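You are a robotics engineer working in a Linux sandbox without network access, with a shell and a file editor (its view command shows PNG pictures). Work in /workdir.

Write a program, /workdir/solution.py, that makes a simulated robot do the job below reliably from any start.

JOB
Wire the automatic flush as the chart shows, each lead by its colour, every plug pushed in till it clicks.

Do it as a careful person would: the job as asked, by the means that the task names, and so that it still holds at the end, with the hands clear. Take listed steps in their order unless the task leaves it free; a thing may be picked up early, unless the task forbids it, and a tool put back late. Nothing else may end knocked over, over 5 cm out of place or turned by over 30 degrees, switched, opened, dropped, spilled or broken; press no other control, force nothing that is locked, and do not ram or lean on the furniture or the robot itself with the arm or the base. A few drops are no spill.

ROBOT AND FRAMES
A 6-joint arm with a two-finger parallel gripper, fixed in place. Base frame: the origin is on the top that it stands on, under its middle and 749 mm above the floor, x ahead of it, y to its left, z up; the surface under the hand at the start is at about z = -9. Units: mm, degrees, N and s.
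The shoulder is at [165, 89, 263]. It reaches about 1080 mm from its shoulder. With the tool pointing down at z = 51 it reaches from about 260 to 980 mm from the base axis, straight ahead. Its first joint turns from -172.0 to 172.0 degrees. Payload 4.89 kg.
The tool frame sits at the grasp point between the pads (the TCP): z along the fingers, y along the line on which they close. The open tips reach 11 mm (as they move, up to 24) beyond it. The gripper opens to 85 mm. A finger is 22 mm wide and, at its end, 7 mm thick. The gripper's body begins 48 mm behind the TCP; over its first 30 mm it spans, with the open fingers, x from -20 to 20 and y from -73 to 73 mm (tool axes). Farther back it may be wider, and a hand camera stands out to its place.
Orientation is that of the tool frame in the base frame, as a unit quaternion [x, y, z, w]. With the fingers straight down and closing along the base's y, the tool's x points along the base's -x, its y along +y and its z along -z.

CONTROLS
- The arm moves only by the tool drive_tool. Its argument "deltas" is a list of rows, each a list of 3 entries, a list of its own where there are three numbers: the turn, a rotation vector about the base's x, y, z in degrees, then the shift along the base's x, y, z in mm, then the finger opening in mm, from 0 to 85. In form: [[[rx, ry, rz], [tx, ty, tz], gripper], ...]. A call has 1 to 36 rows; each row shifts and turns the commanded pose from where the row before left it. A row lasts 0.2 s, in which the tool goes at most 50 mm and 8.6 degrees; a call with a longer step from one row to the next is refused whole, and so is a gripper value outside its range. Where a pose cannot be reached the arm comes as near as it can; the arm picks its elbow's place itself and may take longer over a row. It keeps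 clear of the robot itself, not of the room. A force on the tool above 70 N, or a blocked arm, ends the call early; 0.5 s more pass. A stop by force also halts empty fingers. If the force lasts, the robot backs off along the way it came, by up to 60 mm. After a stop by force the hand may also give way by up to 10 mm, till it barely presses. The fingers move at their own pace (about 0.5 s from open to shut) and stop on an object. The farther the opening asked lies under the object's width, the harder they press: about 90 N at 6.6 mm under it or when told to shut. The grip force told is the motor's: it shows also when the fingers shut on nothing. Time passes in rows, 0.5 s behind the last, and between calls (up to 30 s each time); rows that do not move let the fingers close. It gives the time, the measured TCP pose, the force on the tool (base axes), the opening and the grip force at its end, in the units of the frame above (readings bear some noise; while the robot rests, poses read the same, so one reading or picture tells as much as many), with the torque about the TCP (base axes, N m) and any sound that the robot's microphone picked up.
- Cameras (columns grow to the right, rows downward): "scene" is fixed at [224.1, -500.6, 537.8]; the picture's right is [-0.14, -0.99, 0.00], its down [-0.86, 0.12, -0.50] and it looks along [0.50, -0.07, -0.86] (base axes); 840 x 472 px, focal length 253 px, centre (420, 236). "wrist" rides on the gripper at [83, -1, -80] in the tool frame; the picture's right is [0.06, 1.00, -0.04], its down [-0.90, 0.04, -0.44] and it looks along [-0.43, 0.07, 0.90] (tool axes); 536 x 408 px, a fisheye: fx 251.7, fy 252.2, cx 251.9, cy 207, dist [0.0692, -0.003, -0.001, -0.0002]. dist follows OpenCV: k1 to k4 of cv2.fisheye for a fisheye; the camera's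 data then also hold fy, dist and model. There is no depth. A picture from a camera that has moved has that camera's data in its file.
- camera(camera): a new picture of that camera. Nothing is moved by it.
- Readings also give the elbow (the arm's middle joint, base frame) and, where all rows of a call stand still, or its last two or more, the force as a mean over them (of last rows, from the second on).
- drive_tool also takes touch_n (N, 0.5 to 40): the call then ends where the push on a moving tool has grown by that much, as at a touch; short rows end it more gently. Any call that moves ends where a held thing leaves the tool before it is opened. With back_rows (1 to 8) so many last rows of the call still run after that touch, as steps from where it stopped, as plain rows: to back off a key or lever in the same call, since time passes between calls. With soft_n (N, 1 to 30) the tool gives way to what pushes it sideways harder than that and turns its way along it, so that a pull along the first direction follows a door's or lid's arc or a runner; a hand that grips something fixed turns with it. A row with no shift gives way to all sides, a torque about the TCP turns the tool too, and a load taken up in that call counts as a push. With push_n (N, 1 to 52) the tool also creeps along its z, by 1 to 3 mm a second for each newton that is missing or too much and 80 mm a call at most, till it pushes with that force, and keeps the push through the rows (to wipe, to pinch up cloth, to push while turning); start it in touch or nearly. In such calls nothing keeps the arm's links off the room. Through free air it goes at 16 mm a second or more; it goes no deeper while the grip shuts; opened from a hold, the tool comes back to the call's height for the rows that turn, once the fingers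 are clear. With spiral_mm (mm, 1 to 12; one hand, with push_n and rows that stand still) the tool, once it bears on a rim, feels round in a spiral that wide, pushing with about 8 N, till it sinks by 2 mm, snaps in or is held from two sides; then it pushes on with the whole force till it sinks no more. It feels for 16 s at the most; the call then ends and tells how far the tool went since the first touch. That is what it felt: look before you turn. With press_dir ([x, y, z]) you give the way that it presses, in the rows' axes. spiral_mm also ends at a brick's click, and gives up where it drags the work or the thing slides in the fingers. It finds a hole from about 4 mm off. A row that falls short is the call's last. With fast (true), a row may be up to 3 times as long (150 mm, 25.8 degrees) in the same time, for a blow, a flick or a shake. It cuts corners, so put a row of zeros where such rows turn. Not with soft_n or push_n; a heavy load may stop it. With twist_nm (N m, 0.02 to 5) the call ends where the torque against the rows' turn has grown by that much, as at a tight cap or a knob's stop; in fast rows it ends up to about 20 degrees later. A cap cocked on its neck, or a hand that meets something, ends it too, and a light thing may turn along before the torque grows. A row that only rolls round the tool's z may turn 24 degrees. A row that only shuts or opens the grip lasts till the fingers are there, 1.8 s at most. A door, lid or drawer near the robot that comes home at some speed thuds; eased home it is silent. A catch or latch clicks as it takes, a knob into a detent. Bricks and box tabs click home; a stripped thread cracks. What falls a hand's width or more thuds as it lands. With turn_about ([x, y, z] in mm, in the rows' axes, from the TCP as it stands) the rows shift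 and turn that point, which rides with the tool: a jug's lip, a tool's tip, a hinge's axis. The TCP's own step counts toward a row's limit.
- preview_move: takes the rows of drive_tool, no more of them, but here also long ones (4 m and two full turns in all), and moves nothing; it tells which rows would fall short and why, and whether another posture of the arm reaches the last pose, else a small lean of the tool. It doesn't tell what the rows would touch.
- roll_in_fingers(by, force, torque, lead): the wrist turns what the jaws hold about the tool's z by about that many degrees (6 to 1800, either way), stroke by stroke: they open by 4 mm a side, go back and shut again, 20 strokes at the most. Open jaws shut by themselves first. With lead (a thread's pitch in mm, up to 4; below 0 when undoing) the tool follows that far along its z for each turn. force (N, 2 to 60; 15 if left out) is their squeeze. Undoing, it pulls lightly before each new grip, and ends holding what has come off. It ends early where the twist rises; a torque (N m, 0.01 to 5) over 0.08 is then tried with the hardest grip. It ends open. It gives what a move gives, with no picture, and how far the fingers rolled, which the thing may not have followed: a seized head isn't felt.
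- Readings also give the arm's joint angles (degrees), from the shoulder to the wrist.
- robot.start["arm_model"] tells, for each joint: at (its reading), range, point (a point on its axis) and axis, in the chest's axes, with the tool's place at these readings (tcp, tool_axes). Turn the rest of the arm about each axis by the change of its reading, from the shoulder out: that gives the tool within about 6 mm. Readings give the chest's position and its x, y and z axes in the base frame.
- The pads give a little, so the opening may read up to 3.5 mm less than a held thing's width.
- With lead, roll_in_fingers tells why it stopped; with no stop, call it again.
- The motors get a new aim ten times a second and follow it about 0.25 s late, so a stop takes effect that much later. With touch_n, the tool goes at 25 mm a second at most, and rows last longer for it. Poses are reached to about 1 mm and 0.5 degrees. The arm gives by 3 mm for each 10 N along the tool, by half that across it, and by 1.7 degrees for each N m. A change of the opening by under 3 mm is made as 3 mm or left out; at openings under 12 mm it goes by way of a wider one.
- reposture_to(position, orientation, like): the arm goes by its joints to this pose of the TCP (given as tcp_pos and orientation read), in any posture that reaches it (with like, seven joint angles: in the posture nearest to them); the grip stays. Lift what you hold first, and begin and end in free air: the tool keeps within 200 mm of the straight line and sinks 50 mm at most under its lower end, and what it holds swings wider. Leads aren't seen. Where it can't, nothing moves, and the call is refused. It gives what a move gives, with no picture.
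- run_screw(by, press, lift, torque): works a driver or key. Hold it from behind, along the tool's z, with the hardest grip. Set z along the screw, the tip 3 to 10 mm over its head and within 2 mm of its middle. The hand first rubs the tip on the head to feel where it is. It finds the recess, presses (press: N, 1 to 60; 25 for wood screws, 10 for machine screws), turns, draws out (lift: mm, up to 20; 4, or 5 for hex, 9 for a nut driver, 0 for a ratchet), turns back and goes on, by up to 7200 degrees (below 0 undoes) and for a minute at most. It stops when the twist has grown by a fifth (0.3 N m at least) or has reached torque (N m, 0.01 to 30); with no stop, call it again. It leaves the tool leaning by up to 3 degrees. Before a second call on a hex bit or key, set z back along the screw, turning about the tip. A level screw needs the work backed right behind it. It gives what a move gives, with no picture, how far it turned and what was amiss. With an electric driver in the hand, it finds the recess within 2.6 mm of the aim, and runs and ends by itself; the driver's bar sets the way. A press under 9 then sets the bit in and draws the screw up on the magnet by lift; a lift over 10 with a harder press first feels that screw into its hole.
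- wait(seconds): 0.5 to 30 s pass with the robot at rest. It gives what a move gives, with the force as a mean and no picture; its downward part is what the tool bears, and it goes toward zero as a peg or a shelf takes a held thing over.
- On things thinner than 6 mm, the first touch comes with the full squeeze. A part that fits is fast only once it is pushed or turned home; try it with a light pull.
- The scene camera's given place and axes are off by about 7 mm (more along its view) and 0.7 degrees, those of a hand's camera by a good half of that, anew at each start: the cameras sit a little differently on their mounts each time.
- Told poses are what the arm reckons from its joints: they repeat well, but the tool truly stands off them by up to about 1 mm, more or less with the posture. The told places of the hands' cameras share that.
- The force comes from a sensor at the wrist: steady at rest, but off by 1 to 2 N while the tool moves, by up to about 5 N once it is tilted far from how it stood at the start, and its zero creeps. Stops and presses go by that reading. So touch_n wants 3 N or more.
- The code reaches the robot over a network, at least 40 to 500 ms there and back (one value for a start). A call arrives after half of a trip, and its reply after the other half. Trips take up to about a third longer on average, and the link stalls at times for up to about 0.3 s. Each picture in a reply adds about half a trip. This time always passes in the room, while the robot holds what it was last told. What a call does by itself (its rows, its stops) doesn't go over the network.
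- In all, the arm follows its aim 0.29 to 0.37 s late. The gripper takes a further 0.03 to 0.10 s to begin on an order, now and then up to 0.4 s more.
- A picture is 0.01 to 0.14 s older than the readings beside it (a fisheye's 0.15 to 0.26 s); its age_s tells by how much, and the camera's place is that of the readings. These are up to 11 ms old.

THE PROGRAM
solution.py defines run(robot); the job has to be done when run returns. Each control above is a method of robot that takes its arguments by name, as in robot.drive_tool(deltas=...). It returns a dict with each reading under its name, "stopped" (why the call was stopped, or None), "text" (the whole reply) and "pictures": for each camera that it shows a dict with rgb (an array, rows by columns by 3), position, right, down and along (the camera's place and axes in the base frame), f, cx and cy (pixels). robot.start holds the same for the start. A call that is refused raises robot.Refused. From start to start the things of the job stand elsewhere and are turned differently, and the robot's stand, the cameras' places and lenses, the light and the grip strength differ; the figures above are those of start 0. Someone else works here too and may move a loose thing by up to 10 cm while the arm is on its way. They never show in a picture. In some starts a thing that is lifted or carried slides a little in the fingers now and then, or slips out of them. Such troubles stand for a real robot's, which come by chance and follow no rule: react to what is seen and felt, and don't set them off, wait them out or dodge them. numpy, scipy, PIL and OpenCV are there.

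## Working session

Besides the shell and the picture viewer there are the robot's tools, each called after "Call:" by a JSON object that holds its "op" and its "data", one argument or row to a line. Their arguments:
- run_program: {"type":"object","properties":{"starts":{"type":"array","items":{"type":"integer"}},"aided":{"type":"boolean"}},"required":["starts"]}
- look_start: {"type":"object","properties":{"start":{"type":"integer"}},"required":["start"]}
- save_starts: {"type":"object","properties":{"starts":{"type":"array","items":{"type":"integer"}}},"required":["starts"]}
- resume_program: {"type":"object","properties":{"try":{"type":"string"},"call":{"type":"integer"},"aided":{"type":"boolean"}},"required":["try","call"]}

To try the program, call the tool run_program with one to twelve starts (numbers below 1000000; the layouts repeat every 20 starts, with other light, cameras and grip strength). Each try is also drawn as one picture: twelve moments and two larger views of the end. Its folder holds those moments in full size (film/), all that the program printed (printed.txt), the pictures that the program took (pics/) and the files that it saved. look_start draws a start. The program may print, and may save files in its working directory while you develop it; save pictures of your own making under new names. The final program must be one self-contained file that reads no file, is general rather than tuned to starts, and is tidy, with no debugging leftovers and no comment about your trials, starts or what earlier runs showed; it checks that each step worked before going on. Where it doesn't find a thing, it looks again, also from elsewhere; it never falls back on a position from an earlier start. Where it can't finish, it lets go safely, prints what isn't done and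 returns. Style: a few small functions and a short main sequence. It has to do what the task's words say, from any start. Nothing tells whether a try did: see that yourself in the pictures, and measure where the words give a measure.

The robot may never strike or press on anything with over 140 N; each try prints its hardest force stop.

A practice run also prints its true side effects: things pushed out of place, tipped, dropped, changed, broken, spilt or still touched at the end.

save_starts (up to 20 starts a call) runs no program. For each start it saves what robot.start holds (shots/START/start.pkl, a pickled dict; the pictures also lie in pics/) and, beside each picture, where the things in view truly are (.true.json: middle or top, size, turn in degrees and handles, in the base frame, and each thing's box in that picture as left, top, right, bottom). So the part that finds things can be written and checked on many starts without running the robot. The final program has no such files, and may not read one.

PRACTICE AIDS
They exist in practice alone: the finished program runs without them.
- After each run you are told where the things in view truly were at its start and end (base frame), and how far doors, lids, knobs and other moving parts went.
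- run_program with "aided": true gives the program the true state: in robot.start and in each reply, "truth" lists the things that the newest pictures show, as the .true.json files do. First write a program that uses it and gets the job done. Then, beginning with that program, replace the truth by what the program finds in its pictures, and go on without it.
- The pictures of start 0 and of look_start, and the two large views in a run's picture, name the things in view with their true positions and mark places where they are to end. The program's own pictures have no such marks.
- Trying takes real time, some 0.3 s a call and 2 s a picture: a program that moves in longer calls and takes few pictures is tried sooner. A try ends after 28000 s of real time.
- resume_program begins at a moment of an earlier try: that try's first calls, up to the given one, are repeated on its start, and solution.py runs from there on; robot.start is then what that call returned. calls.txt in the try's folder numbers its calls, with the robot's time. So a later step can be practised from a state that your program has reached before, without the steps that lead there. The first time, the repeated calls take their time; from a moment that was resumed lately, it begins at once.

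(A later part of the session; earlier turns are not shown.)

Call:
{"op": "run_program", "data": {
  "starts": [61,62,64,65,68,72,74,76,77,78,79],
  "aided": true
}}

```text
start 61: the program ran to its end; ended at 1023 s after 432 calls; force stops 0; side effects: none; picture: runs/023_start61/film.png
truly, at the start (base frame, mm): yellow lead middle [420.0, -314.0, -5.0]; yellow plug middle [540.0, -237.0, -1.0], turned -69.0 degrees; yellow plug middle [576.0, -333.0, -1.0], turned 84.0 degrees; red lead middle [750.0, -109.0, -5.0]; red plug middle [591.0, -83.0, -1.0], turned -92.0 degrees; red plug middle [631.0, -173.0, -1.0], turned -83.0 degrees; green lead middle [791.0, -232.0, -5.0]; green plug middle [668.0, -224.0, -1.0], turned 137.0 degrees; green plug middle [644.0, -290.0, -1.0], turned 97.0 degrees; blue lead middle [340.0, -181.0, -5.0]; blue plug middle [506.0, -187.0, -1.0], turned -65.0 degrees; blue plug middle [431.0, -185.0, -1.0], turned 161.0 degrees
truly, at the end (base frame, mm): yellow lead middle [675.0, -195.0, 23.0]; yellow plug middle [632.0, -338.0, 40.0], turned -174.0 degrees; yellow plug middle [768.0, -323.0, 40.0], turned -175.0 degrees; red lead middle [752.0, -264.0, 16.0]; red plug middle [917.0, -308.0, 40.0], turned -173.0 degrees; red plug middle [587.0, -342.0, 40.0], turned -13.0 degrees; green lead middle [359.0, -303.0, 29.0]; green plug middle [541.0, -347.0, 40.0], turned 7.0 degrees; green plug middle [211.0, -382.0, 40.0], turned -160.0 degrees; blue lead middle [395.0, -228.0, 10.0]; blue plug middle [496.0, -352.0, 40.0], turned -140.0 degrees; blue plug middle [360.0, -366.0, 40.0], turned -172.0 degrees; carton of fuses middle [113.0, -597.0, 13.0], turned 180.0 degrees

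start 62: the program ran to its end; ended at 652 s after 347 calls; force stops 0; side effects: none; picture: runs/023_start62/film.png
truly, at the start (base frame, mm): yellow lead middle [235.0, -647.0, -1.0]; yellow plug middle [144.0, -533.0, 3.0], turned 28.0 degrees; yellow plug middle [191.0, -508.0, 3.0], turned -152.0 degrees; red lead middle [139.0, -309.0, -1.0]; red plug middle [63.0, -444.0, 3.0], turned -27.0 degrees; red plug middle [176.0, -455.0, 3.0], turned 178.0 degrees; green lead middle [294.0, -368.0, -1.0]; green plug middle [284.0, -473.0, 3.0], turned -22.0 degrees; green plug middle [256.0, -534.0, 3.0], turned 163.0 degrees; blue lead middle [220.0, -722.0, 0.0]; blue plug middle [220.0, -599.0, 3.0], turned -26.0 degrees; blue plug middle [283.0, -573.0, 3.0], turned -31.0 degrees; wiring chart middle [591.0, -455.0, 139.0], turned -98.0 degrees
truly, at the end (base frame, mm): yellow lead middle [330.0, -421.0, 20.0]; yellow plug middle [350.0, -477.0, 46.0], turned -59.0 degrees; red lead middle [304.0, -333.0, 23.0]; red plug middle [346.0, -526.0, 46.0], turned -117.0 degrees; green lead middle [213.0, -735.0, 23.0]; green plug middle [312.0, -904.0, 46.0], turned 85.0 degrees; green plug middle [341.0, -575.0, 46.0], turned -97.0 degrees; blue lead middle [194.0, -696.0, 17.0]; blue plug middle [337.0, -624.0, 46.0], turned -94.0 degrees; blue plug middle [325.0, -755.0, 46.0], turned -88.0 degrees; carton of fuses middle [478.0, -1067.0, 17.0], turned -27.0 degrees

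start 64: the program ran to its end; ended at 879 s after 403 calls; force stops 0; side effects: none; picture: runs/023_start64/film.png
truly, at the start (base frame, mm): yellow lead middle [447.0, 149.0, -2.0]; yellow plug middle [551.0, 171.0, 1.0], turned 81.0 degrees; yellow plug middle [601.0, 203.0, 1.0], turned 93.0 degrees; red lead middle [585.0, 335.0, -4.0]; red plug middle [440.0, 269.0, 1.0], turned 121.0 degrees; red plug middle [501.0, 229.0, 1.0], turned 141.0 degrees; green lead middle [687.0, 247.0, -4.0]; green plug middle [656.0, 106.0, 1.0], turned -9.0 degrees; green plug middle [676.0, 102.0, 1.0], turned 167.0 degrees; blue lead middle [371.0, -83.0, -4.0]; blue plug middle [463.0, 14.0, 1.0], turned 135.0 degrees; blue plug middle [495.0, 8.0, 1.0], turned -44.0 degrees
truly, at the end (base frame, mm): yellow lead middle [685.0, 255.0, 19.0]; yellow plug middle [707.0, 111.0, 46.0], turned 14.0 degrees; yellow plug middle [806.0, 193.0, 46.0], turned 32.0 degrees; red lead middle [770.0, 232.0, 15.0]; red plug middle [920.0, 290.0, 46.0], turned -137.0 degrees; red plug middle [668.0, 78.0, 46.0], turned -147.0 degrees; green lead middle [431.0, 28.0, 22.0]; green plug middle [629.0, 44.0, 46.0], turned -137.0 degrees; green plug middle [377.0, -167.0, 45.0], turned 35.0 degrees; blue lead middle [454.0, -34.0, 25.0]; blue plug middle [492.0, -71.0, 46.0], turned -97.0 degrees; blue plug middle [590.0, 12.0, 46.0], turned -142.0 degrees; carton of fuses middle [426.0, -485.0, 16.0], turned -140.0 degrees

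start 65: the program ran to its end; ended at 841 s after 371 calls; force stops 0; side effects: none; picture: runs/023_start65/film.png
truly, at the start (base frame, mm): yellow lead middle [172.0, -681.0, 2.0]; yellow plug middle [182.0, -536.0, 6.0], turned -7.0 degrees; yellow plug middle [259.0, -560.0, 6.0], turned 151.0 degrees; red lead middle [169.0, -233.0, 2.0]; red plug middle [148.0, -355.0, 6.0], turned -154.0 degrees; red plug middle [250.0, -380.0, 6.0], turned -156.0 degrees; green lead middle [316.0, -334.0, 2.0]; green plug middle [283.0, -419.0, 6.0], turned -161.0 degrees; green plug middle [285.0, -509.0, 6.0], turned 163.0 degrees; blue lead middle [335.0, -841.0, 3.0]; blue plug middle [333.0, -690.0, 6.0], turned -102.0 degrees; blue plug middle [332.0, -719.0, 6.0], turned 18.0 degrees; wiring chart middle [618.0, -524.0, 137.0], turned -92.0 degrees; carton of cable ties middle [579.0, -96.0, 22.0], turned -53.0 degrees
truly, at the end (base frame, mm): yellow lead middle [295.0, -347.0, 32.0]; yellow plug middle [368.0, -355.0, 48.0], turned -97.0 degrees; yellow plug middle [366.0, -490.0, 47.0], turned 41.0 degrees; red lead middle [256.0, -366.0, 23.0]; red plug middle [365.0, -537.0, 47.0], turned -93.0 degrees; red plug middle [372.0, -205.0, 47.0], turned -101.0 degrees; green lead middle [253.0, -752.0, 19.0]; green plug middle [357.0, -915.0, 47.0], turned 90.0 degrees; green plug middle [364.0, -583.0, 47.0], turned -93.0 degrees; blue lead middle [276.0, -679.0, 36.0]; blue plug middle [363.0, -629.0, 48.0], turned -93.0 degrees; blue plug middle [360.0, -765.0, 47.0], turned 85.0 degrees; carton of fuses middle [576.0, -1025.0, 22.0], turned -23.0 degrees

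start 68: the program ran to its end; ended at 744 s after 366 calls; force stops 0; side effects: none; picture: runs/023_start68/film.png
truly, at the start (base frame, mm): yellow lead middle [381.0, -258.0, -4.0]; yellow plug middle [520.0, -212.0, 0.0], turned 98.0 degrees; yellow plug middle [528.0, -265.0, -1.0], turned 98.0 degrees; red lead middle [731.0, -153.0, -5.0]; red plug middle [650.0, -36.0, 0.0], turned 50.0 degrees; red plug middle [599.0, -79.0, 0.0], turned 66.0 degrees; green lead middle [816.0, -282.0, -5.0]; green plug middle [678.0, -226.0, 0.0], turned -106.0 degrees; green plug middle [669.0, -290.0, 0.0], turned 89.0 degrees; blue lead middle [317.0, -291.0, -2.0]; blue plug middle [421.0, -186.0, -1.0], turned 130.0 degrees; blue plug middle [478.0, -314.0, -1.0], turned 84.0 degrees; wiring chart middle [652.0, -571.0, 123.0], turned -175.0 degrees
truly, at the end (base frame, mm): yellow lead middle [627.0, -252.0, 14.0]; yellow plug middle [758.0, -349.0, 44.0], turned -172.0 degrees; yellow plug middle [629.0, -354.0, 45.0], turned -178.0 degrees; red lead middle [726.0, -280.0, 21.0]; red plug middle [908.0, -342.0, 44.0], turned -176.0 degrees; red plug middle [579.0, -356.0, 45.0], turned -1.0 degrees; green lead middle [392.0, -289.0, 25.0]; green plug middle [199.0, -372.0, 44.0], turned -179.0 degrees; green plug middle [528.0, -358.0, 44.0], turned 164.0 degrees; blue lead middle [469.0, -250.0, 17.0]; blue plug middle [477.0, -360.0, 44.0], turned 1.0 degrees; blue plug middle [349.0, -366.0, 44.0], turned -2.0 degrees; carton of fuses middle [44.0, -563.0, 15.0], turned 168.0 degrees

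start 72: the program ran to its end; ended at 969 s after 458 calls; force stops 0; side effects: none; picture: runs/023_start72/film.png
truly, at the start (base frame, mm): yellow lead middle [399.0, -234.0, 2.0]; yellow plug middle [539.0, -220.0, 5.0], turned -91.0 degrees; yellow plug middle [538.0, -273.0, 5.0], turned 88.0 degrees; red lead middle [653.0, -72.0, 1.0]; red plug middle [507.0, -135.0, 5.0], turned -57.0 degrees; red plug middle [559.0, -150.0, 5.0], turned -79.0 degrees; green lead middle [743.0, -267.0, 1.0]; green plug middle [617.0, -254.0, 5.0], turned -77.0 degrees; green plug middle [588.0, -283.0, 5.0], turned 70.0 degrees; blue lead middle [287.0, -283.0, 1.0]; blue plug middle [395.0, -215.0, 5.0], turned -118.0 degrees; blue plug middle [449.0, -333.0, 5.0], turned 90.0 degrees
truly, at the end (base frame, mm):

start 74: the program ran to its end; ended at 814 s after 385 calls; force stops 0; side effects: none; picture: runs/023_start74/film.png
truly, at the start (base frame, mm): yellow lead middle [455.0, -211.0, -7.0]; yellow plug middle [601.0, -229.0, -2.0], turned -115.0 degrees; yellow plug middle [572.0, -310.0, -2.0], turned 61.0 degrees; red lead middle [876.0, -90.0, -7.0]; red plug middle [728.0, -111.0, -2.0], turned 100.0 degrees; red plug middle [752.0, -143.0, -2.0], turned 106.0 degrees; green lead middle [805.0, -248.0, -7.0]; green plug middle [662.0, -209.0, -2.0], turned -103.0 degrees; green plug middle [666.0, -267.0, -2.0], turned 108.0 degrees; blue lead middle [293.0, -308.0, -7.0]; blue plug middle [420.0, -220.0, -2.0], turned -78.0 degrees; blue plug middle [442.0, -334.0, -2.0], turned 122.0 degrees; wiring chart middle [536.0, -585.0, 123.0], turned -178.0 degrees
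truly, at the end (base frame, mm): yellow lead middle [617.0, -269.0, 25.0]; yellow plug middle [629.0, -348.0, 42.0], turned -43.0 degrees; yellow plug middle [759.0, -346.0, 42.0], turned -176.0 degrees; red lead middle [774.0, -272.0, 21.0]; red plug middle [909.0, -342.0, 42.0], turned -180.0 degrees; red plug middle [579.0, -349.0, 42.0], turned 179.0 degrees; green lead middle [371.0, -263.0, 15.0]; green plug middle [199.0, -357.0, 42.0], turned 179.0 degrees; green plug middle [529.0, -350.0, 42.0], turned 176.0 degrees; blue lead middle [390.0, -298.0, 12.0]; blue plug middle [479.0, -351.0, 42.0], turned -177.0 degrees; blue plug middle [349.0, -354.0, 42.0], turned 3.0 degrees; carton of fuses middle [53.0, -581.0, 71.0], turned 102.0 degrees

start 76: the program ran to its end; ended at 863 s after 420 calls; force stops 0; side effects: none; picture: runs/023_start76/film.png
truly, at the start (base frame, mm): yellow lead middle [389.0, -184.0, -4.0]; yellow plug middle [516.0, -118.0, 0.0], turned -81.0 degrees; yellow plug middle [546.0, -207.0, 0.0], turned 93.0 degrees; red lead middle [744.0, -56.0, -2.0]; red plug middle [653.0, -119.0, 0.0], turned -32.0 degrees; red plug middle [612.0, -140.0, 0.0], turned 148.0 degrees; green lead middle [783.0, -182.0, -4.0]; green plug middle [627.0, -209.0, 0.0], turned -58.0 degrees; green plug middle [713.0, -326.0, 0.0], turned 136.0 degrees; blue lead middle [426.0, -309.0, -4.0]; blue plug middle [534.0, -254.0, 0.0], turned -89.0 degrees; blue plug middle [593.0, -317.0, 0.0], turned -90.0 degrees
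truly, at the end (base frame, mm): yellow lead middle [609.0, -254.0, 20.0]; yellow plug middle [755.0, -354.0, 43.0], turned -172.0 degrees; yellow plug middle [623.0, -355.0, 43.0], turned -112.0 degrees; red lead middle [767.0, -289.0, 27.0]; red plug middle [906.0, -354.0, 44.0], turned -179.0 degrees; red plug middle [575.0, -355.0, 44.0], turned 180.0 degrees; green lead middle [380.0, -248.0, 17.0]; green plug middle [197.0, -356.0, 43.0], turned 177.0 degrees; green plug middle [527.0, -355.0, 43.0], turned 16.0 degrees; blue lead middle [407.0, -228.0, 18.0]; blue plug middle [346.0, -356.0, 44.0], turned -176.0 degrees; blue plug middle [478.0, -355.0, 44.0], turned -179.0 degrees; carton of fuses middle [12.0, -528.0, 68.0], turned -20.0 degrees

start 77: the program ran to its end; ended at 1177 s after 571 calls; force stops 0; side effects: none; picture: runs/023_start77/film.png
truly, at the start (base frame, mm): yellow lead middle [401.0, -284.0, -7.0]; yellow plug middle [542.0, -248.0, -3.0], turned -86.0 degrees; yellow plug middle [545.0, -301.0, -3.0], turned 93.0 degrees; red lead middle [899.0, -183.0, -7.0]; red plug middle [746.0, -212.0, -3.0], turned 95.0 degrees; green lead middle [836.0, -269.0, -7.0]; green plug middle [683.0, -217.0, -3.0], turned -108.0 degrees; green plug middle [715.0, -277.0, -3.0], turned -115.0 degrees; blue lead middle [285.0, -200.0, -6.0]; blue plug middle [441.0, -214.0, -3.0], turned 73.0 degrees; blue plug middle [389.0, -279.0, -3.0], turned 101.0 degrees; wiring chart middle [464.0, -586.0, 128.0], turned -175.0 degrees; carton of fuses middle [23.0, -502.0, 14.0], turned -113.0 degrees
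truly, at the end (base frame, mm): yellow lead middle [629.0, -264.0, 24.0]; yellow plug middle [763.0, -345.0, 39.0], turned 1.0 degrees; yellow plug middle [628.0, -346.0, 39.0], turned 1.0 degrees; red lead middle [747.0, -233.0, 13.0]; red plug middle [581.0, -346.0, 39.0], turned -15.0 degrees; red plug middle [913.0, -344.0, 39.0], turned 177.0 degrees; green lead middle [383.0, -272.0, 12.0]; green plug middle [203.0, -348.0, 39.0], turned 25.0 degrees; green plug middle [535.0, -346.0, 39.0], turned 20.0 degrees; blue lead middle [409.0, -210.0, 18.0]; blue plug middle [353.0, -347.0, 39.0], turned 1.0 degrees; blue plug middle [488.0, -347.0, 39.0], turned 164.0 degrees; carton of fuses middle [23.0, -502.0, 14.0], turned -113.0 degrees; wiring chart middle [464.0, -586.0, 128.0], turned -175.0 degrees

start 78: the program ran to its end; ended at 704 s after 334 calls; force stops 0; side effects: none; picture: runs/023_start78/film.png
truly, at the start (base frame, mm): yellow lead middle [241.0, -200.0, 4.0]; yellow plug middle [370.0, -180.0, 5.0], turned -112.0 degrees; yellow plug middle [385.0, -216.0, 5.0], turned -112.0 degrees; red lead middle [707.0, -268.0, 3.0]; red plug middle [572.0, -192.0, 5.0], turned 43.0 degrees; red plug middle [609.0, -208.0, 5.0], turned 44.0 degrees; green lead middle [632.0, -348.0, 2.0]; green plug middle [477.0, -358.0, 5.0], turned -57.0 degrees; green plug middle [521.0, -424.0, 5.0], turned 81.0 degrees; blue lead middle [282.0, -237.0, 3.0]; blue plug middle [406.0, -307.0, 5.0], turned 34.0 degrees; blue plug middle [384.0, -333.0, 5.0], turned 63.0 degrees
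truly, at the end (base frame, mm): yellow lead middle [548.0, -375.0, 26.0]; yellow plug middle [688.0, -478.0, 47.0], turned 176.0 degrees; yellow plug middle [551.0, -464.0, 47.0], turned 172.0 degrees; red lead middle [674.0, -404.0, 30.0]; red plug middle [506.0, -460.0, 47.0], turned -4.0 degrees; red plug middle [837.0, -493.0, 47.0], turned 174.0 degrees; green lead middle [316.0, -363.0, 29.0]; green plug middle [461.0, -456.0, 47.0], turned 40.0 degrees; green plug middle [131.0, -422.0, 47.0], turned 168.0 degrees; blue lead middle [380.0, -342.0, 24.0]; blue plug middle [415.0, -451.0, 47.0], turned -174.0 degrees; blue plug middle [280.0, -437.0, 47.0], turned -7.0 degrees; carton of fuses middle [-32.0, -664.0, 72.0], turned 128.0 degrees; wiring chart middle [353.0, -682.0, 136.0], turned -180.0 degrees

start 79: the program ran to its end; ended at 60 s after 53 calls; force stops 0; side effects: none; picture: runs/023_start79/film.png
truly, at the start (base frame, mm): yellow lead middle [204.0, -683.0, 0.0]; yellow plug middle [140.0, -554.0, 4.0], turned 29.0 degrees; yellow plug middle [189.0, -539.0, 4.0], turned -179.0 degrees; red lead middle [168.0, -319.0, 0.0]; red plug middle [102.0, -456.0, 4.0], turned 170.0 degrees; red plug middle [196.0, -464.0, 4.0], turned 168.0 degrees; green lead middle [309.0, -416.0, 0.0]; green plug middle [355.0, -573.0, 4.0], turned 32.0 degrees; green plug middle [362.0, -513.0, 4.0], turned -5.0 degrees; blue lead middle [312.0, -779.0, 0.0]; blue plug middle [289.0, -634.0, 4.0], turned -2.0 degrees; blue plug middle [336.0, -646.0, 4.0], turned -146.0 degrees; wiring chart middle [648.0, -439.0, 125.0], turned -90.0 degrees
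truly, at the end (base frame, mm): yellow lead middle [204.0, -683.0, 0.0]; yellow plug middle [140.0, -554.0, 4.0], turned 29.0 degrees; yellow plug middle [189.0, -539.0, 4.0], turned -179.0 degrees; red lead middle [168.0, -319.0, 0.0]; red plug middle [102.0, -456.0, 4.0], turned 170.0 degrees; red plug middle [196.0, -464.0, 4.0], turned 168.0 degrees; green lead middle [309.0, -416.0, 0.0]; green plug middle [355.0, -573.0, 4.0], turned 32.0 degrees; green plug middle [362.0, -513.0, 4.0], turned -5.0 degrees; blue lead middle [312.0, -779.0, 0.0]; blue plug middle [289.0, -634.0, 4.0], turned -2.0 degrees; blue plug middle [336.0, -646.0, 4.0], turned -146.0 degrees; wiring chart middle [648.0, -439.0, 125.0], turned -90.0 degrees
```

```bash
cd /workdir; python dev/sm.py -q 23 | cut -c1-230
```

```text
== 23_61
53 green -84 58 -88 132 green 0 7 False 0 e 0 to 4 w13.2 [62 lay_down 13.2  5: touch a] x
72 yellow -14 22 82 120 yellow 0 0 False 300 e 300 to 1 w2.4 [85 let_go 70.0  {'out of reach, approached as far as the] x
147 green -131  138 -65 130 green 0 0 False 0 e 0 to 4 w13.2 x
195 yellow -219 245 -48 129 yellow 0 0 False 0 e 0 to 2 w12.8 x
242 red -133 178 -80 130 red 0 0 False 0 e 0 to 3 w12.8 x
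261 green -83 181 -120 127 green 0 0 False 0 e 13 to 4 w13.2 x
280 red -152 213 -82 131 red 0 0 False 0 e 7 to 3 w13.2 x
432  0:-4.0/1.1 1:-0.5/1.23 2:-0.5/1.21 3:-0.5/1.26 4:-0.5/1.28 5:0.0/1.29 6:1.5/0.91 7:-0.5/1.28 ## All eight plugs have clicked home.
== 23_62
86 blue 88 139 52 132 blue 0 0 False 0 e 0 to 5 w13.9 x
280 red -75 309 -116 132 red 12 0 False 0 e 0 to 0 w13.9 x
347  0:-4.0/1.01 1:-1.0/1.21 2:-1.5/1.14 3:-0.5/1.26 4:-0.5/1.29 5:-0.5/1.28 6:1.5/0.94 7:-0.5/1.25 ## All eight plugs have clicked home.
== 23_64
56 green -45 26 -52 128 green 25 0 False 40 e 40 to 4 w1.6 x
127 blue 150 72 96 132 blue 0 0 False 0 e 7 to 5 w14.8 x
173 yellow 124 146 26 125 yellow 0 0 False 95 e 95 to 1 w2.3 x
218 blue 169 98 92 131 blue 0 0 False 0 e 0 to 6 w14.8 x
290 blue 160 132 83 131 blue 0 0 False 0 e 0 to 5 w14.4 [299 lay_down 14.4  5: touch a] x
309 blue 180 232 115 122 blue 0 0 False 0 e 0 to 6 [313 take 22.4  8: touch a] w14.4 x
403  0:-4.0/1.05 1:-0.5/1.27 2:-0.5/1.28 3:-0.5/1.3 4:-0.5/1.28 5:-1.0/1.26 6:-1.0/0.97 7:1.0/1.26 ## All eight plugs have clicked home.
== 23_65
56 blue 130 42 111 124 blue 0 14 False 0 e 7 to 5 w13.3 x
75 blue 156 40 119 131 blue 12 14 False 0 e 0 to 5 w13.3 x
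244 blue 164 167 -117 132 blue 0 0 False 90 e 90 to 6 w1.6 x
371  0:-4.0/1.01 1:-1.0/1.26 2:-0.5/1.26 3:0.0/1.25 4:0.0/1.27 5:0.0/1.29 6:1.0/0.93 7:-0.5/1.23 ## All eight plugs have clicked home.
== 23_68
56 blue 72 60 81 131 blue 0 7 False 0 e 0 to 6 w14.8 x
103 green -74 266 -128 131 green 0 0 False 0 e 7 to 7 w14.4 x
236 yellow 182 25 -26 125 yellow 0 0 False 40 e 40 to 2 w1.1 x
255 yellow  4 123 4 128 yellow 0 0 True 0 e 0 to 2 w14.4 n-2.0 OK(53N 0.2,0.8 28.0>23.7 p13) 
366  0:-4.0/1.05 1:-0.5/1.26 2:-1.0/1.27 3:-0.5/1.29 4:-0.5/1.28 5:-0.5/1.27 6:-1.0/1.03 7:0.0/1.27 ## All eight plugs have clicked home.
== 23_72
53 blue 102 27 91 129 blue -12 0 False 310 e 310 to 5 w1.6 [62 lay_down 1.2  5: touch a] x
72 green -66 104 -81 125 green 0 0 False 0 e 7 to 4 w13.7 x
119 green -73 187 -67 130 green 0 0 False 0 e 0 to 7 w13.7 x
138 green -88 189 -113 130 green 0 0 False 0 e 13 to 7 w13.7 x
184 blue -22 170 -59 129 blue 0 0 False 0 e 0 to 5 w13.7 x
257 yellow 14 114 21 130 yellow 0 0 False 0 e 0 to 1 [261 take 23.1  9: touch a] w13.3 [266 lay_down 13.7  5: touch a] x
303 yellow -41 212 127 131 yellow 0 0 False 0 e 13 to 1 w13.7 x
349 red -69 215 -51 123 red 0 0 False 40 e 40 to 3 w1.6 x
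394 red  6 167 1 129 red 0 0 False 0 e 7 to 0 w13.7 x
458  0:-4.0/1.12 1:0.0/1.28 2:0.0/1.25 3:0.0/1.21 4:0.0/1.27 5:-0.5/1.26 6:0.0/1.05 7:0.0/1.2 ## All eight plugs have clicked home.
== 23_74
53 blue 111 31 120 131 blue 12 14 False 0 e 7 to 6 w14.0 x
72 yellow -20  52 59 130 yellow 25 0 False 0 e 0 to 1 w14.4 x
122 green -34 168 -67 130 green 0 0 False 0 e 7 to 7 w14.4 x
199 yellow 116 181 -128 123 yellow 0 0 False 90 e 90 to 1 [203 take 16.4  9: touch a] w2.4 [208 lay_down 2.4  5: touch a] x
385  0:-4.0/1.1 1:-0.5/1.26 2:-0.5/1.26 3:-0.5/1.26 4:-0.5/1.26 5:-0.5/1.29 6:0.5/0.85 7:0.0/1.27 ## All eight plugs have clicked home.
== 23_76
53 green -160  40 -44 130 green 25 0 False 0 e 0 to 4 w14.1 x
72 blue -43 52 88 131 blue 0 14 False 0 e 0 to 6 w13.7 x
175 green -67 159 -28 131 green 0 0 False 0 e 130 to 7 w14.1 x
223 blue -33 131 95 131 blue 0 0 True 0 e 0 to 6 w14.1 [230 carry 14.1  5: touch a] x
301 blue  2 119 43 130 blue 0 0 False 0 e 0 to 5 w14.1 [308 lay_down 14.1  3: touch a] [314 let_go 72.9  1: touch a] x
355 blue  4 182 65 108 blue 0 0 False 0 e 13 to 6 w14.1 [362 lay_down 14.1  2: touch a] [364 lay_down 14.1  5: touch a] x
420  0:-4.0/1.04 1:-1.0/1.06 2:-1.0/1.11 3:-0.5/1.27 4:0.0/1.28 5:0.0/1.28 6:2.0/0.89 7:0.0/1.22 ## All eight plugs have clicked home.
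== 23_77
56 yellow 12 58 93 129 yellow 0 7 False 0 e 0 to 1 w13.1 x
75 blue 150 68 78 119 blue 0 0 False 0 e 0 to 6 w13.7 x
208 yellow 10 128 94 129 yellow 0 0 False 70 e 70 to 2 w2.5 x
283 blue 125 127 58 127 blue 0 0 False 45 e 45 to 6 w2.9 x
302 blue 111 207 50 120 blue 0 0 False 40 e 40 to 5 [306 take 17.3  8: touch a] w2.5 x
321 blue 162 140 47 119 blue 0 0 False 40 e 40 to 5 [325 take 16.7  9: touch a] w2.5 x
340 blue 224 114 71 121 blue 0 0 False 40 e 40 to 5 w2.5 x
359 blue 151 162 59 121 blue 12 0 False 80 e 80 to 5 w2.9 x
379 blue 16 131 -28 130 blue 0 0 False 40 e 40 to 5 [383 take 16.7  9: touch a] w2.5 x
398 blue 79 162 -10 130 blue 0 0 True 0 e 0 to 5 w13.1 n0.75 miss(17N 0.2,-0.6 29.2>29.1) miss(22N 0.2,2.4 29.4>29.4) miss(56N -0.1,-4.6 28.4>26.6 p25) miss(16N 2.9,-0.4 26.0>26.0) miss(20N -2.6,-0.3 25.9>25.9) miss(21N 0.1,5.0 24
506 blue -48 171 95 130 blue 0 0 False 0 e 7 to 6 w13.7 x
571  0:-4.0/1.17 1:-1.0/1.22 2:-0.5/1.25 3:-0.5/1.26 4:0.0/1.28 5:-0.5/1.28 6:1.5/0.91 7:0.0/1.26 ## All eight plugs have clicked home.
== 23_78
53 green -33 49 -77 130 green 0 14 False 0 e 0 to 4 w12.8 x
243 red -60 286 -128 130 red 0 0 False 0 e 7 to 3 w13.2 x
334  0:-4.0/1.08 1:-0.5/1.16 2:-0.5/1.13 3:-0.5/1.26 4:0.0/1.27 5:-0.5/1.28 6:1.0/0.96 7:-0.5/1.1 ## All eight plugs have clicked home.
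== 23_79
53  ## The wiring is not done: the chart could not be read
```

```bash
cd /workdir; cat runs/023_start79/log.txt | head -60; cat runs/023_start79/printed.txt | head; ls runs/023_start79 runs/023_start79/pics; cat src/40_chart.py
```

```text
1 find_board/shift 0.9 [364.2, -399.7, 380.2] q7 -68.2 F [0.1, 0.0, -0.2] T  g 0 w 85.1  
2 find_board/move 1.8 [364.4, -399.5, 399.6] q7 -68.2 F [0.1, -0.3, -0.4] T  g 0 w 85.1  
3 find_board/look_from/move 3.9 [310.0, -340.2, 481.0] q7 -22.0 F [0.5, 0.0, -0.2] T  g 0 w 85.1  
4 find_board/look_from/shift 4.9 [310.2, -340.4, 480.7] q7 -22.1 F [0.45, -0.04, -0.14] T  g 0 w 85.1  
5 PIC 0 find_board/look_from/look
## rough 0.48546362 Board(origin=array([ 404.23, -463.5 ,    0.  ]), yaw=0.3392619148202627, length=752.0000000000001, scale=1.0, sockets=())
6 find_board/look_from/move 8.8 [213.0, -464.8, 370.0] q7 -93.2 F [0.6, 0.5, 0.0] T  g 0 w 85.1  
7 find_board/look_from/shift 9.7 [213.1, -464.4, 369.9] q7 -93.0 F [0.67, 0.55, 0.04] T  g 0 w 85.1  
8 PIC 1 find_board/look_from/look
## 0.9589325 Board(origin=array([ 407.84, -517.53,    0.  ]), yaw=-0.4107380851797373, length=859.9999999999999, scale=1.0, sockets=())
9 find_sockets/look_at/look_from/move 13.2 [304.4, -519.3, 123.9] q7 -99.3 F [0.8, 1.5, 0.5] T  g 0 w 85.1  
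10 find_sockets/look_at/look_from/shift 14.2 [304.3, -519.4, 123.8] q7 -99.2 F [0.76, 1.55, 0.48] T  g 0 w 85.1  
11 PIC 2 find_sockets/look_at/look_from/look
12 find_sockets/look_at/look_from/move 16.6 [351.2, -471.3, 154.6] q7 -35.7 F [-0.3, -0.1, -0.3] T  g 0 w 85.1  
13 find_sockets/look_at/look_from/shift 17.6 [351.1, -471.5, 154.6] q7 -35.9 F [-0.26, -0.2, -0.27] T  g 0 w 85.1  
14 PIC 3 find_sockets/look_at/look_from/look
15 find_sockets/look_at/look_from/move 20.1 [397.3, -518.8, 150.2] q7 -69.2 F [-0.1, 0.1, -0.3] T  g 0 w 85.1  
16 find_sockets/look_at/look_from/shift 21.0 [397.4, -519.3, 149.9] q7 -69.1 F [-0.3, 0.22, -0.38] T  g 0 w 85.1  
17 PIC 4 find_sockets/look_at/look_from/look
18 find_sockets/look_at/look_from/move 23.5 [352.5, -565.5, 155.7] q7 -124.9 F [0.9, 1.6, 0.4] T  g 0 w 85.1  
19 find_sockets/look_at/look_from/shift 24.4 [352.6, -565.4, 155.7] q7 -124.7 F [0.95, 1.53, 0.32] T  g 0 w 85.1  
20 PIC 5 find_sockets/look_at/look_from/look
21 find_sockets/look_at/look_from/move 26.9 [360.6, -230.5, 136.1] q7 -79.5 F [0.7, 0.7, 0.1] T  g 0 w 85.1  
22 find_sockets/look_at/look_from/shift 27.8 [360.8, -231.4, 136.0] q7 -79.7 F [0.73, 0.54, 0.02] T  g 0 w 85.1  
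23 PIC 6 find_sockets/look_at/look_from/look
24 find_sockets/look_at/look_from/move 29.5 [342.7, -264.8, 146.1] q7 -115.5 F [1.1, 1.4, 0.4] T  g 0 w 85.1  
25 find_sockets/look_at/look_from/shift 30.5 [342.9, -264.8, 146.0] q7 -115.5 F [1.08, 1.47, 0.26] T  g 0 w 85.1  
26 PIC 7 find_sockets/look_at/look_from/look
27 find_sockets/look_at/look_from/move 33.0 [366.8, -211.4, 155.4] q7 -41.2 F [0.3, 0.0, 0.1] T  g 0 w 85.1  
28 find_sockets/look_at/look_from/shift 33.9 [366.7, -211.5, 155.3] q7 -41.4 F [0.4, 0.01, 0.15] T  g 0 w 85.1  
29 PIC 8 find_sockets/look_at/look_from/look
30 find_sockets/look_at/look_from/move 37.6 [355.7, -806.2, 136.7] q7 -79.5 F [0.7, 0.6, 0.0] T  g 0 w 85.1  
31 find_sockets/look_at/look_from/shift 38.5 [355.8, -806.2, 136.9] q7 -79.4 F [0.57, 0.63, -0.01] T  g 0 w 85.1  
32 PIC 9 find_sockets/look_at/look_from/look
33 find_sockets/look_at/look_from/move 40.4 [364.3, -826.5, 155.5] q7 -102.6 F [0.7, 1.0, -0.2] T  g 0 w 85.1  
34 find_sockets/look_at/look_from/shift 41.3 [364.0, -826.5, 155.7] q7 -102.6 F [0.77, 0.87, -0.08] T  g 0 w 85.1  
35 PIC 10 find_sockets/look_at/look_from/look
36 find_sockets/look_at/look_from/move 43.8 [337.8, -772.8, 146.5] q7 -52.5 F [0.6, 0.1, -0.5] T  g 0 w 85.1  
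37 find_sockets/look_at/look_from/shift 44.7 [338.0, -772.7, 146.2] q7 -52.7 F [0.62, 0.03, -0.43] T  g 0 w 85.1  
38 PIC 11 find_sockets/look_at/look_from/look
## mount [ 5.26  2.67 -7.75 -0.01 -0.22  0.14] rms 0.14 0.29 [3. 6. 5. 4. 4. 5. 6. 3.]
39 read_chart/look_at/look_from/move 48.0 [387.8, -515.9, 366.9] q7 -79.2 F [0.6, 0.7, 0.1] T  g 0 w 85.1  
40 read_chart/look_at/look_from/shift 49.0 [387.7, -516.4, 366.9] q7 -79.3 F [0.69, 0.71, -0.1] T  g 0 w 85.1  
41 PIC 12 read_chart/look_at/look_from/look
## [0.82 0.64 0.94 0.92] 0.16
## [0.95 0.91 0.95 0.9 ] 1.06
42 read_chart/look_at/look_from/move 50.5 [436.9, -447.3, 371.5] q7 -69.4 F [-0.1, 0.1, 0.1] T  g 0 w 85.1  
43 read_chart/look_at/look_from/shift 51.4 [436.9, -447.4, 371.4] q7 -69.5 F [-0.03, 0.16, -0.05] T  g 0 w 85.1  
44 PIC 13 read_chart/look_at/look_from/look
## [0.85 0.6  0.92 0.93] 0.11
## [0.95 0.91 0.96 0.91] 1.06
45 read_chart/look_at/look_from/move 53.4 [434.1, -586.9, 369.7] q7 -74.1 F [0.3, 0.8, -0.2] T  g 0 w 85.1  
46 read_chart/look_at/look_from/shift 54.3 [434.1, -586.6, 369.9] q7 -74.0 F [0.5, 0.97, -0.02] T  g 0 w 85.1  
47 PIC 14 read_chart/look_at/look_from/look
## [0.82 0.68 0.91 0.93] 0.18
## [0.95 0.94 0.97 0.95] 1.09
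48 read_chart/look_at/look_from/move 55.8 [424.7, -517.4, 333.8] q7 -75.9 F [0.7, 0.7, 0.4] T  g 0 w 85.1  
49 read_chart/look_at/look_from/shift 56.7 [424.7, -517.7, 333.8] q7 -75.9 F [0.79, 0.48, 0.37] T  g 0 w 85.1  
50 PIC 15 read_chart/look_at/look_from/look
## [0.82 0.6  0.92 0.94] 0.13
runs/023_start79:
calls.txt
film
film.png
log.txt
pics
printed.txt
solution.py
views.pkl

runs/023_start79/pics:
000_scene.json
000_scene.png
000_wrist.json
000_wrist.png
005_wrist.json
005_wrist.png
009_wrist.json
009_wrist.png
013_wrist.json
013_wrist.png
016_wrist.json
016_wrist.png
020_wrist.json
020_wrist.png
023_wrist.json
023_wrist.png
027_wrist.json
027_wrist.png
030_wrist.json
030_wrist.png
034_wrist.json
034_wrist.png
038_wrist.json
038_wrist.png
041_wrist.json
041_wrist.png
045_wrist.json
045_wrist.png
049_wrist.json
049_wrist.png
052_wrist.json
052_wrist.png
056_wrist.json
056_wrist.png
059_wrist.json
059_wrist.png
063_wrist.json
063_wrist.png
# ---------------------------------------------------------------- the chart

def lettering(rgb):
    """The print in a patch, cut to its bounds and brought to one size; frames and edges are left out."""
    grey = cv2.GaussianBlur(rgb.mean(axis=2), (0, 0), 0.7)
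    middle = grey[:, grey.shape[1] // 4:-grey.shape[1] // 4]
    ground = np.median(middle[-4:])
    ink = np.clip((grey - ground) * np.sign(middle[len(grey) // 2].mean() - ground), 0, None)
    ink = np.clip(ink - ndimage.maximum_filter1d(ink[-4:].max(axis=0), 5), 0, None)
    parts = ndimage.label(ink > 0.45 * np.percentile(ink, 98))[0]
    letters = ~np.isin(parts, np.r_[0, parts[0], parts[-1]]) & (np.bincount(parts.ravel())[parts] > 30)
    letters &= np.isin(parts, parts[int(0.4 * len(parts)):int(0.6 * len(parts))])
    if not letters.any():
        return np.zeros((14, 64))
    shape = cv2.resize(ink[ndimage.find_objects(letters.astype(int))[0]], (64, 14), interpolation=cv2.INTER_AREA)
    shape = cv2.GaussianBlur(shape, (0, 0), 1.0)
    shape -= shape.mean()
    return shape / (np.linalg.norm(shape) + 1e-9)


def chart_rows(view, board):
    """For each colour's line on the chart, the print at its left end and at its right end."""
    down = np.array([0, 0.5, -0.866]) @ board.axes
    page = view.sample(grid(board.point(0, -170, 150), board.axes[0], down, span(380, 0.5), span(150, 0.5)))
    lines = []
    for mask in colour_masks(page).values():
        parts, bars = ndimage.label(mask > 0.1)[0], []
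        for label, box in enumerate(ndimage.find_objects(parts), 1):
            rows, columns = np.nonzero(parts[box] == label)
            if 120 < np.ptp(columns) < 440 and np.ptp(columns) > 3 * np.ptp(rows):
                ends = np.array([0, columns.max()])
                bars.append(np.c_[ends + box[1].start, np.polyval(np.polyfit(columns, rows, 1), ends) + box[0].start])
        lines.append(bars)
    if not all(lines):
        return None
    ends = np.array(min(product(*lines), key=lambda bars: np.ptp(bars, axis=0).sum()))
    levels = 80 + 96 * ends[:, 0, 1].argsort().argsort()
    square = cv2.findHomography(ends.reshape(-1, 2), np.array([[x, y] for y in levels for x in (100.0, 400.0)]))[0]
    if square is None:
        return None
    page = cv2.warpPerspective(page, square, (680, 450))
    view.page = page  # dbg
    return [(lettering(page[y - 38:y + 38, 25:90]), lettering(page[y - 25:y + 25, 408:616])) for y in levels]


def pair_up(printed, labels):
    """Which label each print on the chart reads like; None where that isn't clear."""
    alike = np.array([[max(np.sum(shape * seen) for seen in label) for label in labels] for shape in printed])
    ranked = sorted((alike[range(4), order].sum(), order) for order in permutations(range(4)))
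    print(alike[range(4), ranked[-1][1]].round(2), round(ranked[-1][0] - ranked[-2][0], 2))  # dbg
    return ranked[-1][1] if ranked[-1][0] > 2.0 and ranked[-1][0] - ranked[-2][0] > 0.2 else None


def labels_over(sockets, views, board, wide):
    """The print over each socket, as the nearest views show it."""
    patch = grid(20 * UP, board.axes[0], -UP, span(wide, 0.5), span(11, 0.5))
    return [[lettering(view.sample(socket.position + patch))
             for view in sorted(views, key=lambda view: np.linalg.norm(view.position - socket.position))[:4]]
            for socket in sockets]


def read_chart(arm, board, views):
    """Give each socket its colour, by matching the chart's numbers and words with the labels on the cases."""
    ports, devices = board.sockets[2:6], board.sockets[:2] + board.sockets[6:]
    labels = labels_over(ports, views, board, 12), labels_over(devices, views, board, 44)
    for right, distance, pitch in ((0, 360, 28), (-70, 330, 20), (70, 330, 20), (0, 310, 30), (0, 420, 35)):
        rows = chart_rows(arm.look_at(board.point(right, -170, 200), distance, board.yaw, pitch), board)
        orders = [pair_up(printed, seen) for printed, seen in zip(zip(*rows), labels)] if rows else [None]
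        if all(orders):
            for colour, port, device in zip(COLOURS, *orders):
                ports[port].colour = devices[device].colour = colour
            print([socket.colour for socket in board.sockets])  # dbg
            return
    raise Stuck("the chart could not be read")
```

```bash
cd /workdir; cat src/80_main.py; cat dev/runs.py; cat build.sh
```

```text
# ---------------------------------------------------------------- the job

ROUNDS = 45


def next_plug(top, tried):
    """First a lead that is begun, then plugs that lie against the board, then the nearest that lies free."""
    def effort(plug):
        out = top.board.local(plug.centre)[1]
        grasp = firm_grasp(top, plug) or loose_grasp(top, plug, tried[plug.colour])
        hindrance = 1000 if not grasp else 0 if grasp.firm else grasp.effort / 2 + (80 if out > 70 else -220)
        return (out + hindrance - 500 * len(used_sockets(top.board, plug.colour))
                + 80 * len(tried[plug.colour]) + 150 * (plug.likeness < PLAIN))
    return min(top.plugs, key=effort)


def choose_grasp(arm, top, plug, tried):
    """Look closely at a plug and pick a grasp; a plug that isn't there at first is looked for anew."""
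    near, seen = close_up(arm, top.board, plug)
    print('near', seen and (seen.colour, top.board.local(seen.centre)[:2], wrap(seen.yaw - top.board.yaw), int(100 * seen.likeness)))  # dbg
    if not seen:
        return loose_grasp(top, plug, tried) if times_near(plug.centre, tried) else None
    firm = firm_grasp(near, seen) if times_near(seen.centre, tried) < 2 else None
    close, far = loose_grasp(near, seen, tried), loose_grasp(top, plug, tried)
    return firm or (far if not close or far and far.cord and far.effort + 60 < close.effort else close)


def handle_plug(arm, top, plug, tried):
    """Plug one plug in, or else lay it where it is easier to take; True if it went in."""
    socket, grasp = choose_socket(top, plug), choose_grasp(arm, top, plug, tried)
    print('plug', plug.colour, grasp and (grasp.angles[1:], grasp.firm, grasp.cord, 'e', grasp.effort), 'to', top.board.sockets.index(socket))  # dbg
    tried.append(grasp.tips if grasp else plug.centre)
    if not grasp:
        return False
    if take(arm, grasp):
        socket.plugged = grasp.firm and plug_in(arm, top.board, socket)
        if arm.holding and not socket.plugged:
            lay_down(arm, free_place(top, plug, grasp), (arm.angles[0], *grasp.angles[1:]))
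    let_go(arm, top.board)
    return socket.plugged


def wire(arm, board):
    """Go on until every socket holds a plug that has clicked and still looks home."""
    _pickle.dump({**vars(board), 'sockets': [vars(s) for s in board.sockets], 'mount': arm.mount_error}, open('board.pkl', 'wb'))  # dbg
    tried = defaultdict(list)
    for _ in range(ROUNDS):
        if _ > 26: break  # dbg
        top = overview(arm, board, max(0, sum(map(len, tried.values())) - 5))
        if top.plugs:
            plug = next_plug(top, tried)
            if handle_plug(arm, top, plug, tried[plug.colour]):
                tried.clear()
            print('RESULT', plug.colour, not tried, ''.join(str(int(s.plugged)) for s in board.sockets), arm.state['time_s'])  # dbg
        if not free_sockets(board) or not any(plug.likeness > PLAIN for plug in top.plugs):
            check_sockets(arm, board)
        if not free_sockets(board):
            return
    raise Stuck("these plugs are not in: " + ", ".join(socket.colour for socket in free_sockets(board)))


def run(robot):
    arm, board = Arm(robot), None
    try:
        board = find_board(arm)
        read_chart(arm, board, find_sockets(arm, board))
        feel_table(arm, board)
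        wire(arm, board)
        print("All eight plugs have clicked home.")
    except (Stuck, robot.Refused) as reason:
        print("The wiring is not done:", reason)
        if arm.holding:
            with suppress(Stuck, robot.Refused):
                lay_down(arm, board.point(board.local(arm.position)[0], 160, 26), (board.yaw, 0, 0))
                let_go(arm, board)
import sys,glob,pickle,cv2,numpy as np,types
from scipy.spatial.transform import Rotation
np.set_printoptions(precision=2,suppress=True,linewidth=200,legacy='1.25')
def core():
    m=types.ModuleType('core'); sys.modules['core']=m
    for f in sorted(glob.glob('/workdir/src/[0-9]*.py')): exec(compile(open(f).read(),f,'exec'),m.__dict__)
    return m
S=core()
def folder(n): a,b=str(n).split("_"); return f"/workdir/runs/{int(a):03d}_start{b}"
def views(n,err=None):
    d=folder(n); recs=pickle.load(open(d+'/views.pkl','rb'))
    files=[f for f in sorted(glob.glob(d+'/pics/*.png'),key=lambda f:int(f.split('/')[-1].split('_')[0])) if not f.split('/')[-1].startswith('000')]
    assert len(files)==len(recs),(len(files),len(recs))
    out=[]
    for r,f in zip(recs,files):
        p=dict(r['pic']); p['rgb']=cv2.imread(f)[:,:,::-1].copy()
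        v=S.View(p,Rotation.from_quat(r['state']['orientation']),np.zeros(6) if err is None else np.array(err)) if r['cam']=='wrist' else types.SimpleNamespace(picture=p)
        v.rec=r; v.file=f; out.append(v)
    return out
def u8(x): return np.clip(x*200,0,255).astype(np.uint8) if x.dtype!=np.uint8 else x
def sheet(ims,cols,path='/workdir/pics/a.jpg',sc=1):
    ims=[u8(i) for i in ims]; ims=[np.dstack([i]*3) if i.ndim==2 else i for i in ims]
    if sc!=1: ims=[cv2.resize(i,None,fx=sc,fy=sc,interpolation=cv2.INTER_AREA if sc<1 else cv2.INTER_CUBIC) for i in ims]
    h=max(i.shape[0] for i in ims)+2; w=max(i.shape[1] for i in ims)+2
    ims=[cv2.copyMakeBorder(i,0,h-i.shape[0],0,w-i.shape[1],0) for i in ims]
    while len(ims)%cols: ims.append(np.zeros_like(ims[0]))
    cv2.imwrite(path,np.vstack([np.hstack(ims[i:i+cols]) for i in range(0,len(ims),cols)])[:,:,::-1],[1,88] if path.endswith('jpg') else [])
def board(n): return S.Board(**pickle.load(open(folder(n)+'/board.pkl','rb')))
def batch(k): return [f"{k}_{d.split('start')[1]}" for d in sorted(glob.glob(f'/workdir/runs/{k:03d}_*'))]
def full(n):
    """board (with plugged flags settable by at()) and dict call->view"""
    d=pickle.load(open(folder(n)+'/board.pkl','rb')); m=d.pop('mount'); d['sockets']=tuple(S.Socket(**s) for s in d['sockets'])
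    b=S.Board(**d); V={v.rec['n']:v for v in views(n,m)}
    st='0'*8;k=0
    for l in open(folder(n)+'/log.txt'):
        if l.startswith('## RESULT'): st=l.split()[4]
        elif l[0].isdigit() and int(l.split()[0]) in V: V[int(l.split()[0])].st=st
    return b,V
def setst(b,v):
    for s,c in zip(b.sockets,v.st): s.plugged=c=='1'
def lab(im,t):
    im=np.ascontiguousarray(u8(im)); cv2.putText(im,str(t),(3,13),0,.45,(255,0,255)); return im
def truths(b,v,name='plug'):
    return [(t['name'],b.local(np.array(t['centre'])).round(),t.get('tilt')) for t in v.rec['truth'] or [] if name in t['name']]
#!/bin/sh
cd /workdir
if [ "$1" = final ]; then cat src/[0-9]*.py | grep -v '# dbg$' > solution.py; else cat src/[0-9]*.py $1 src/debug.py > solution.py; fi
python -m py_compile solution.py
```

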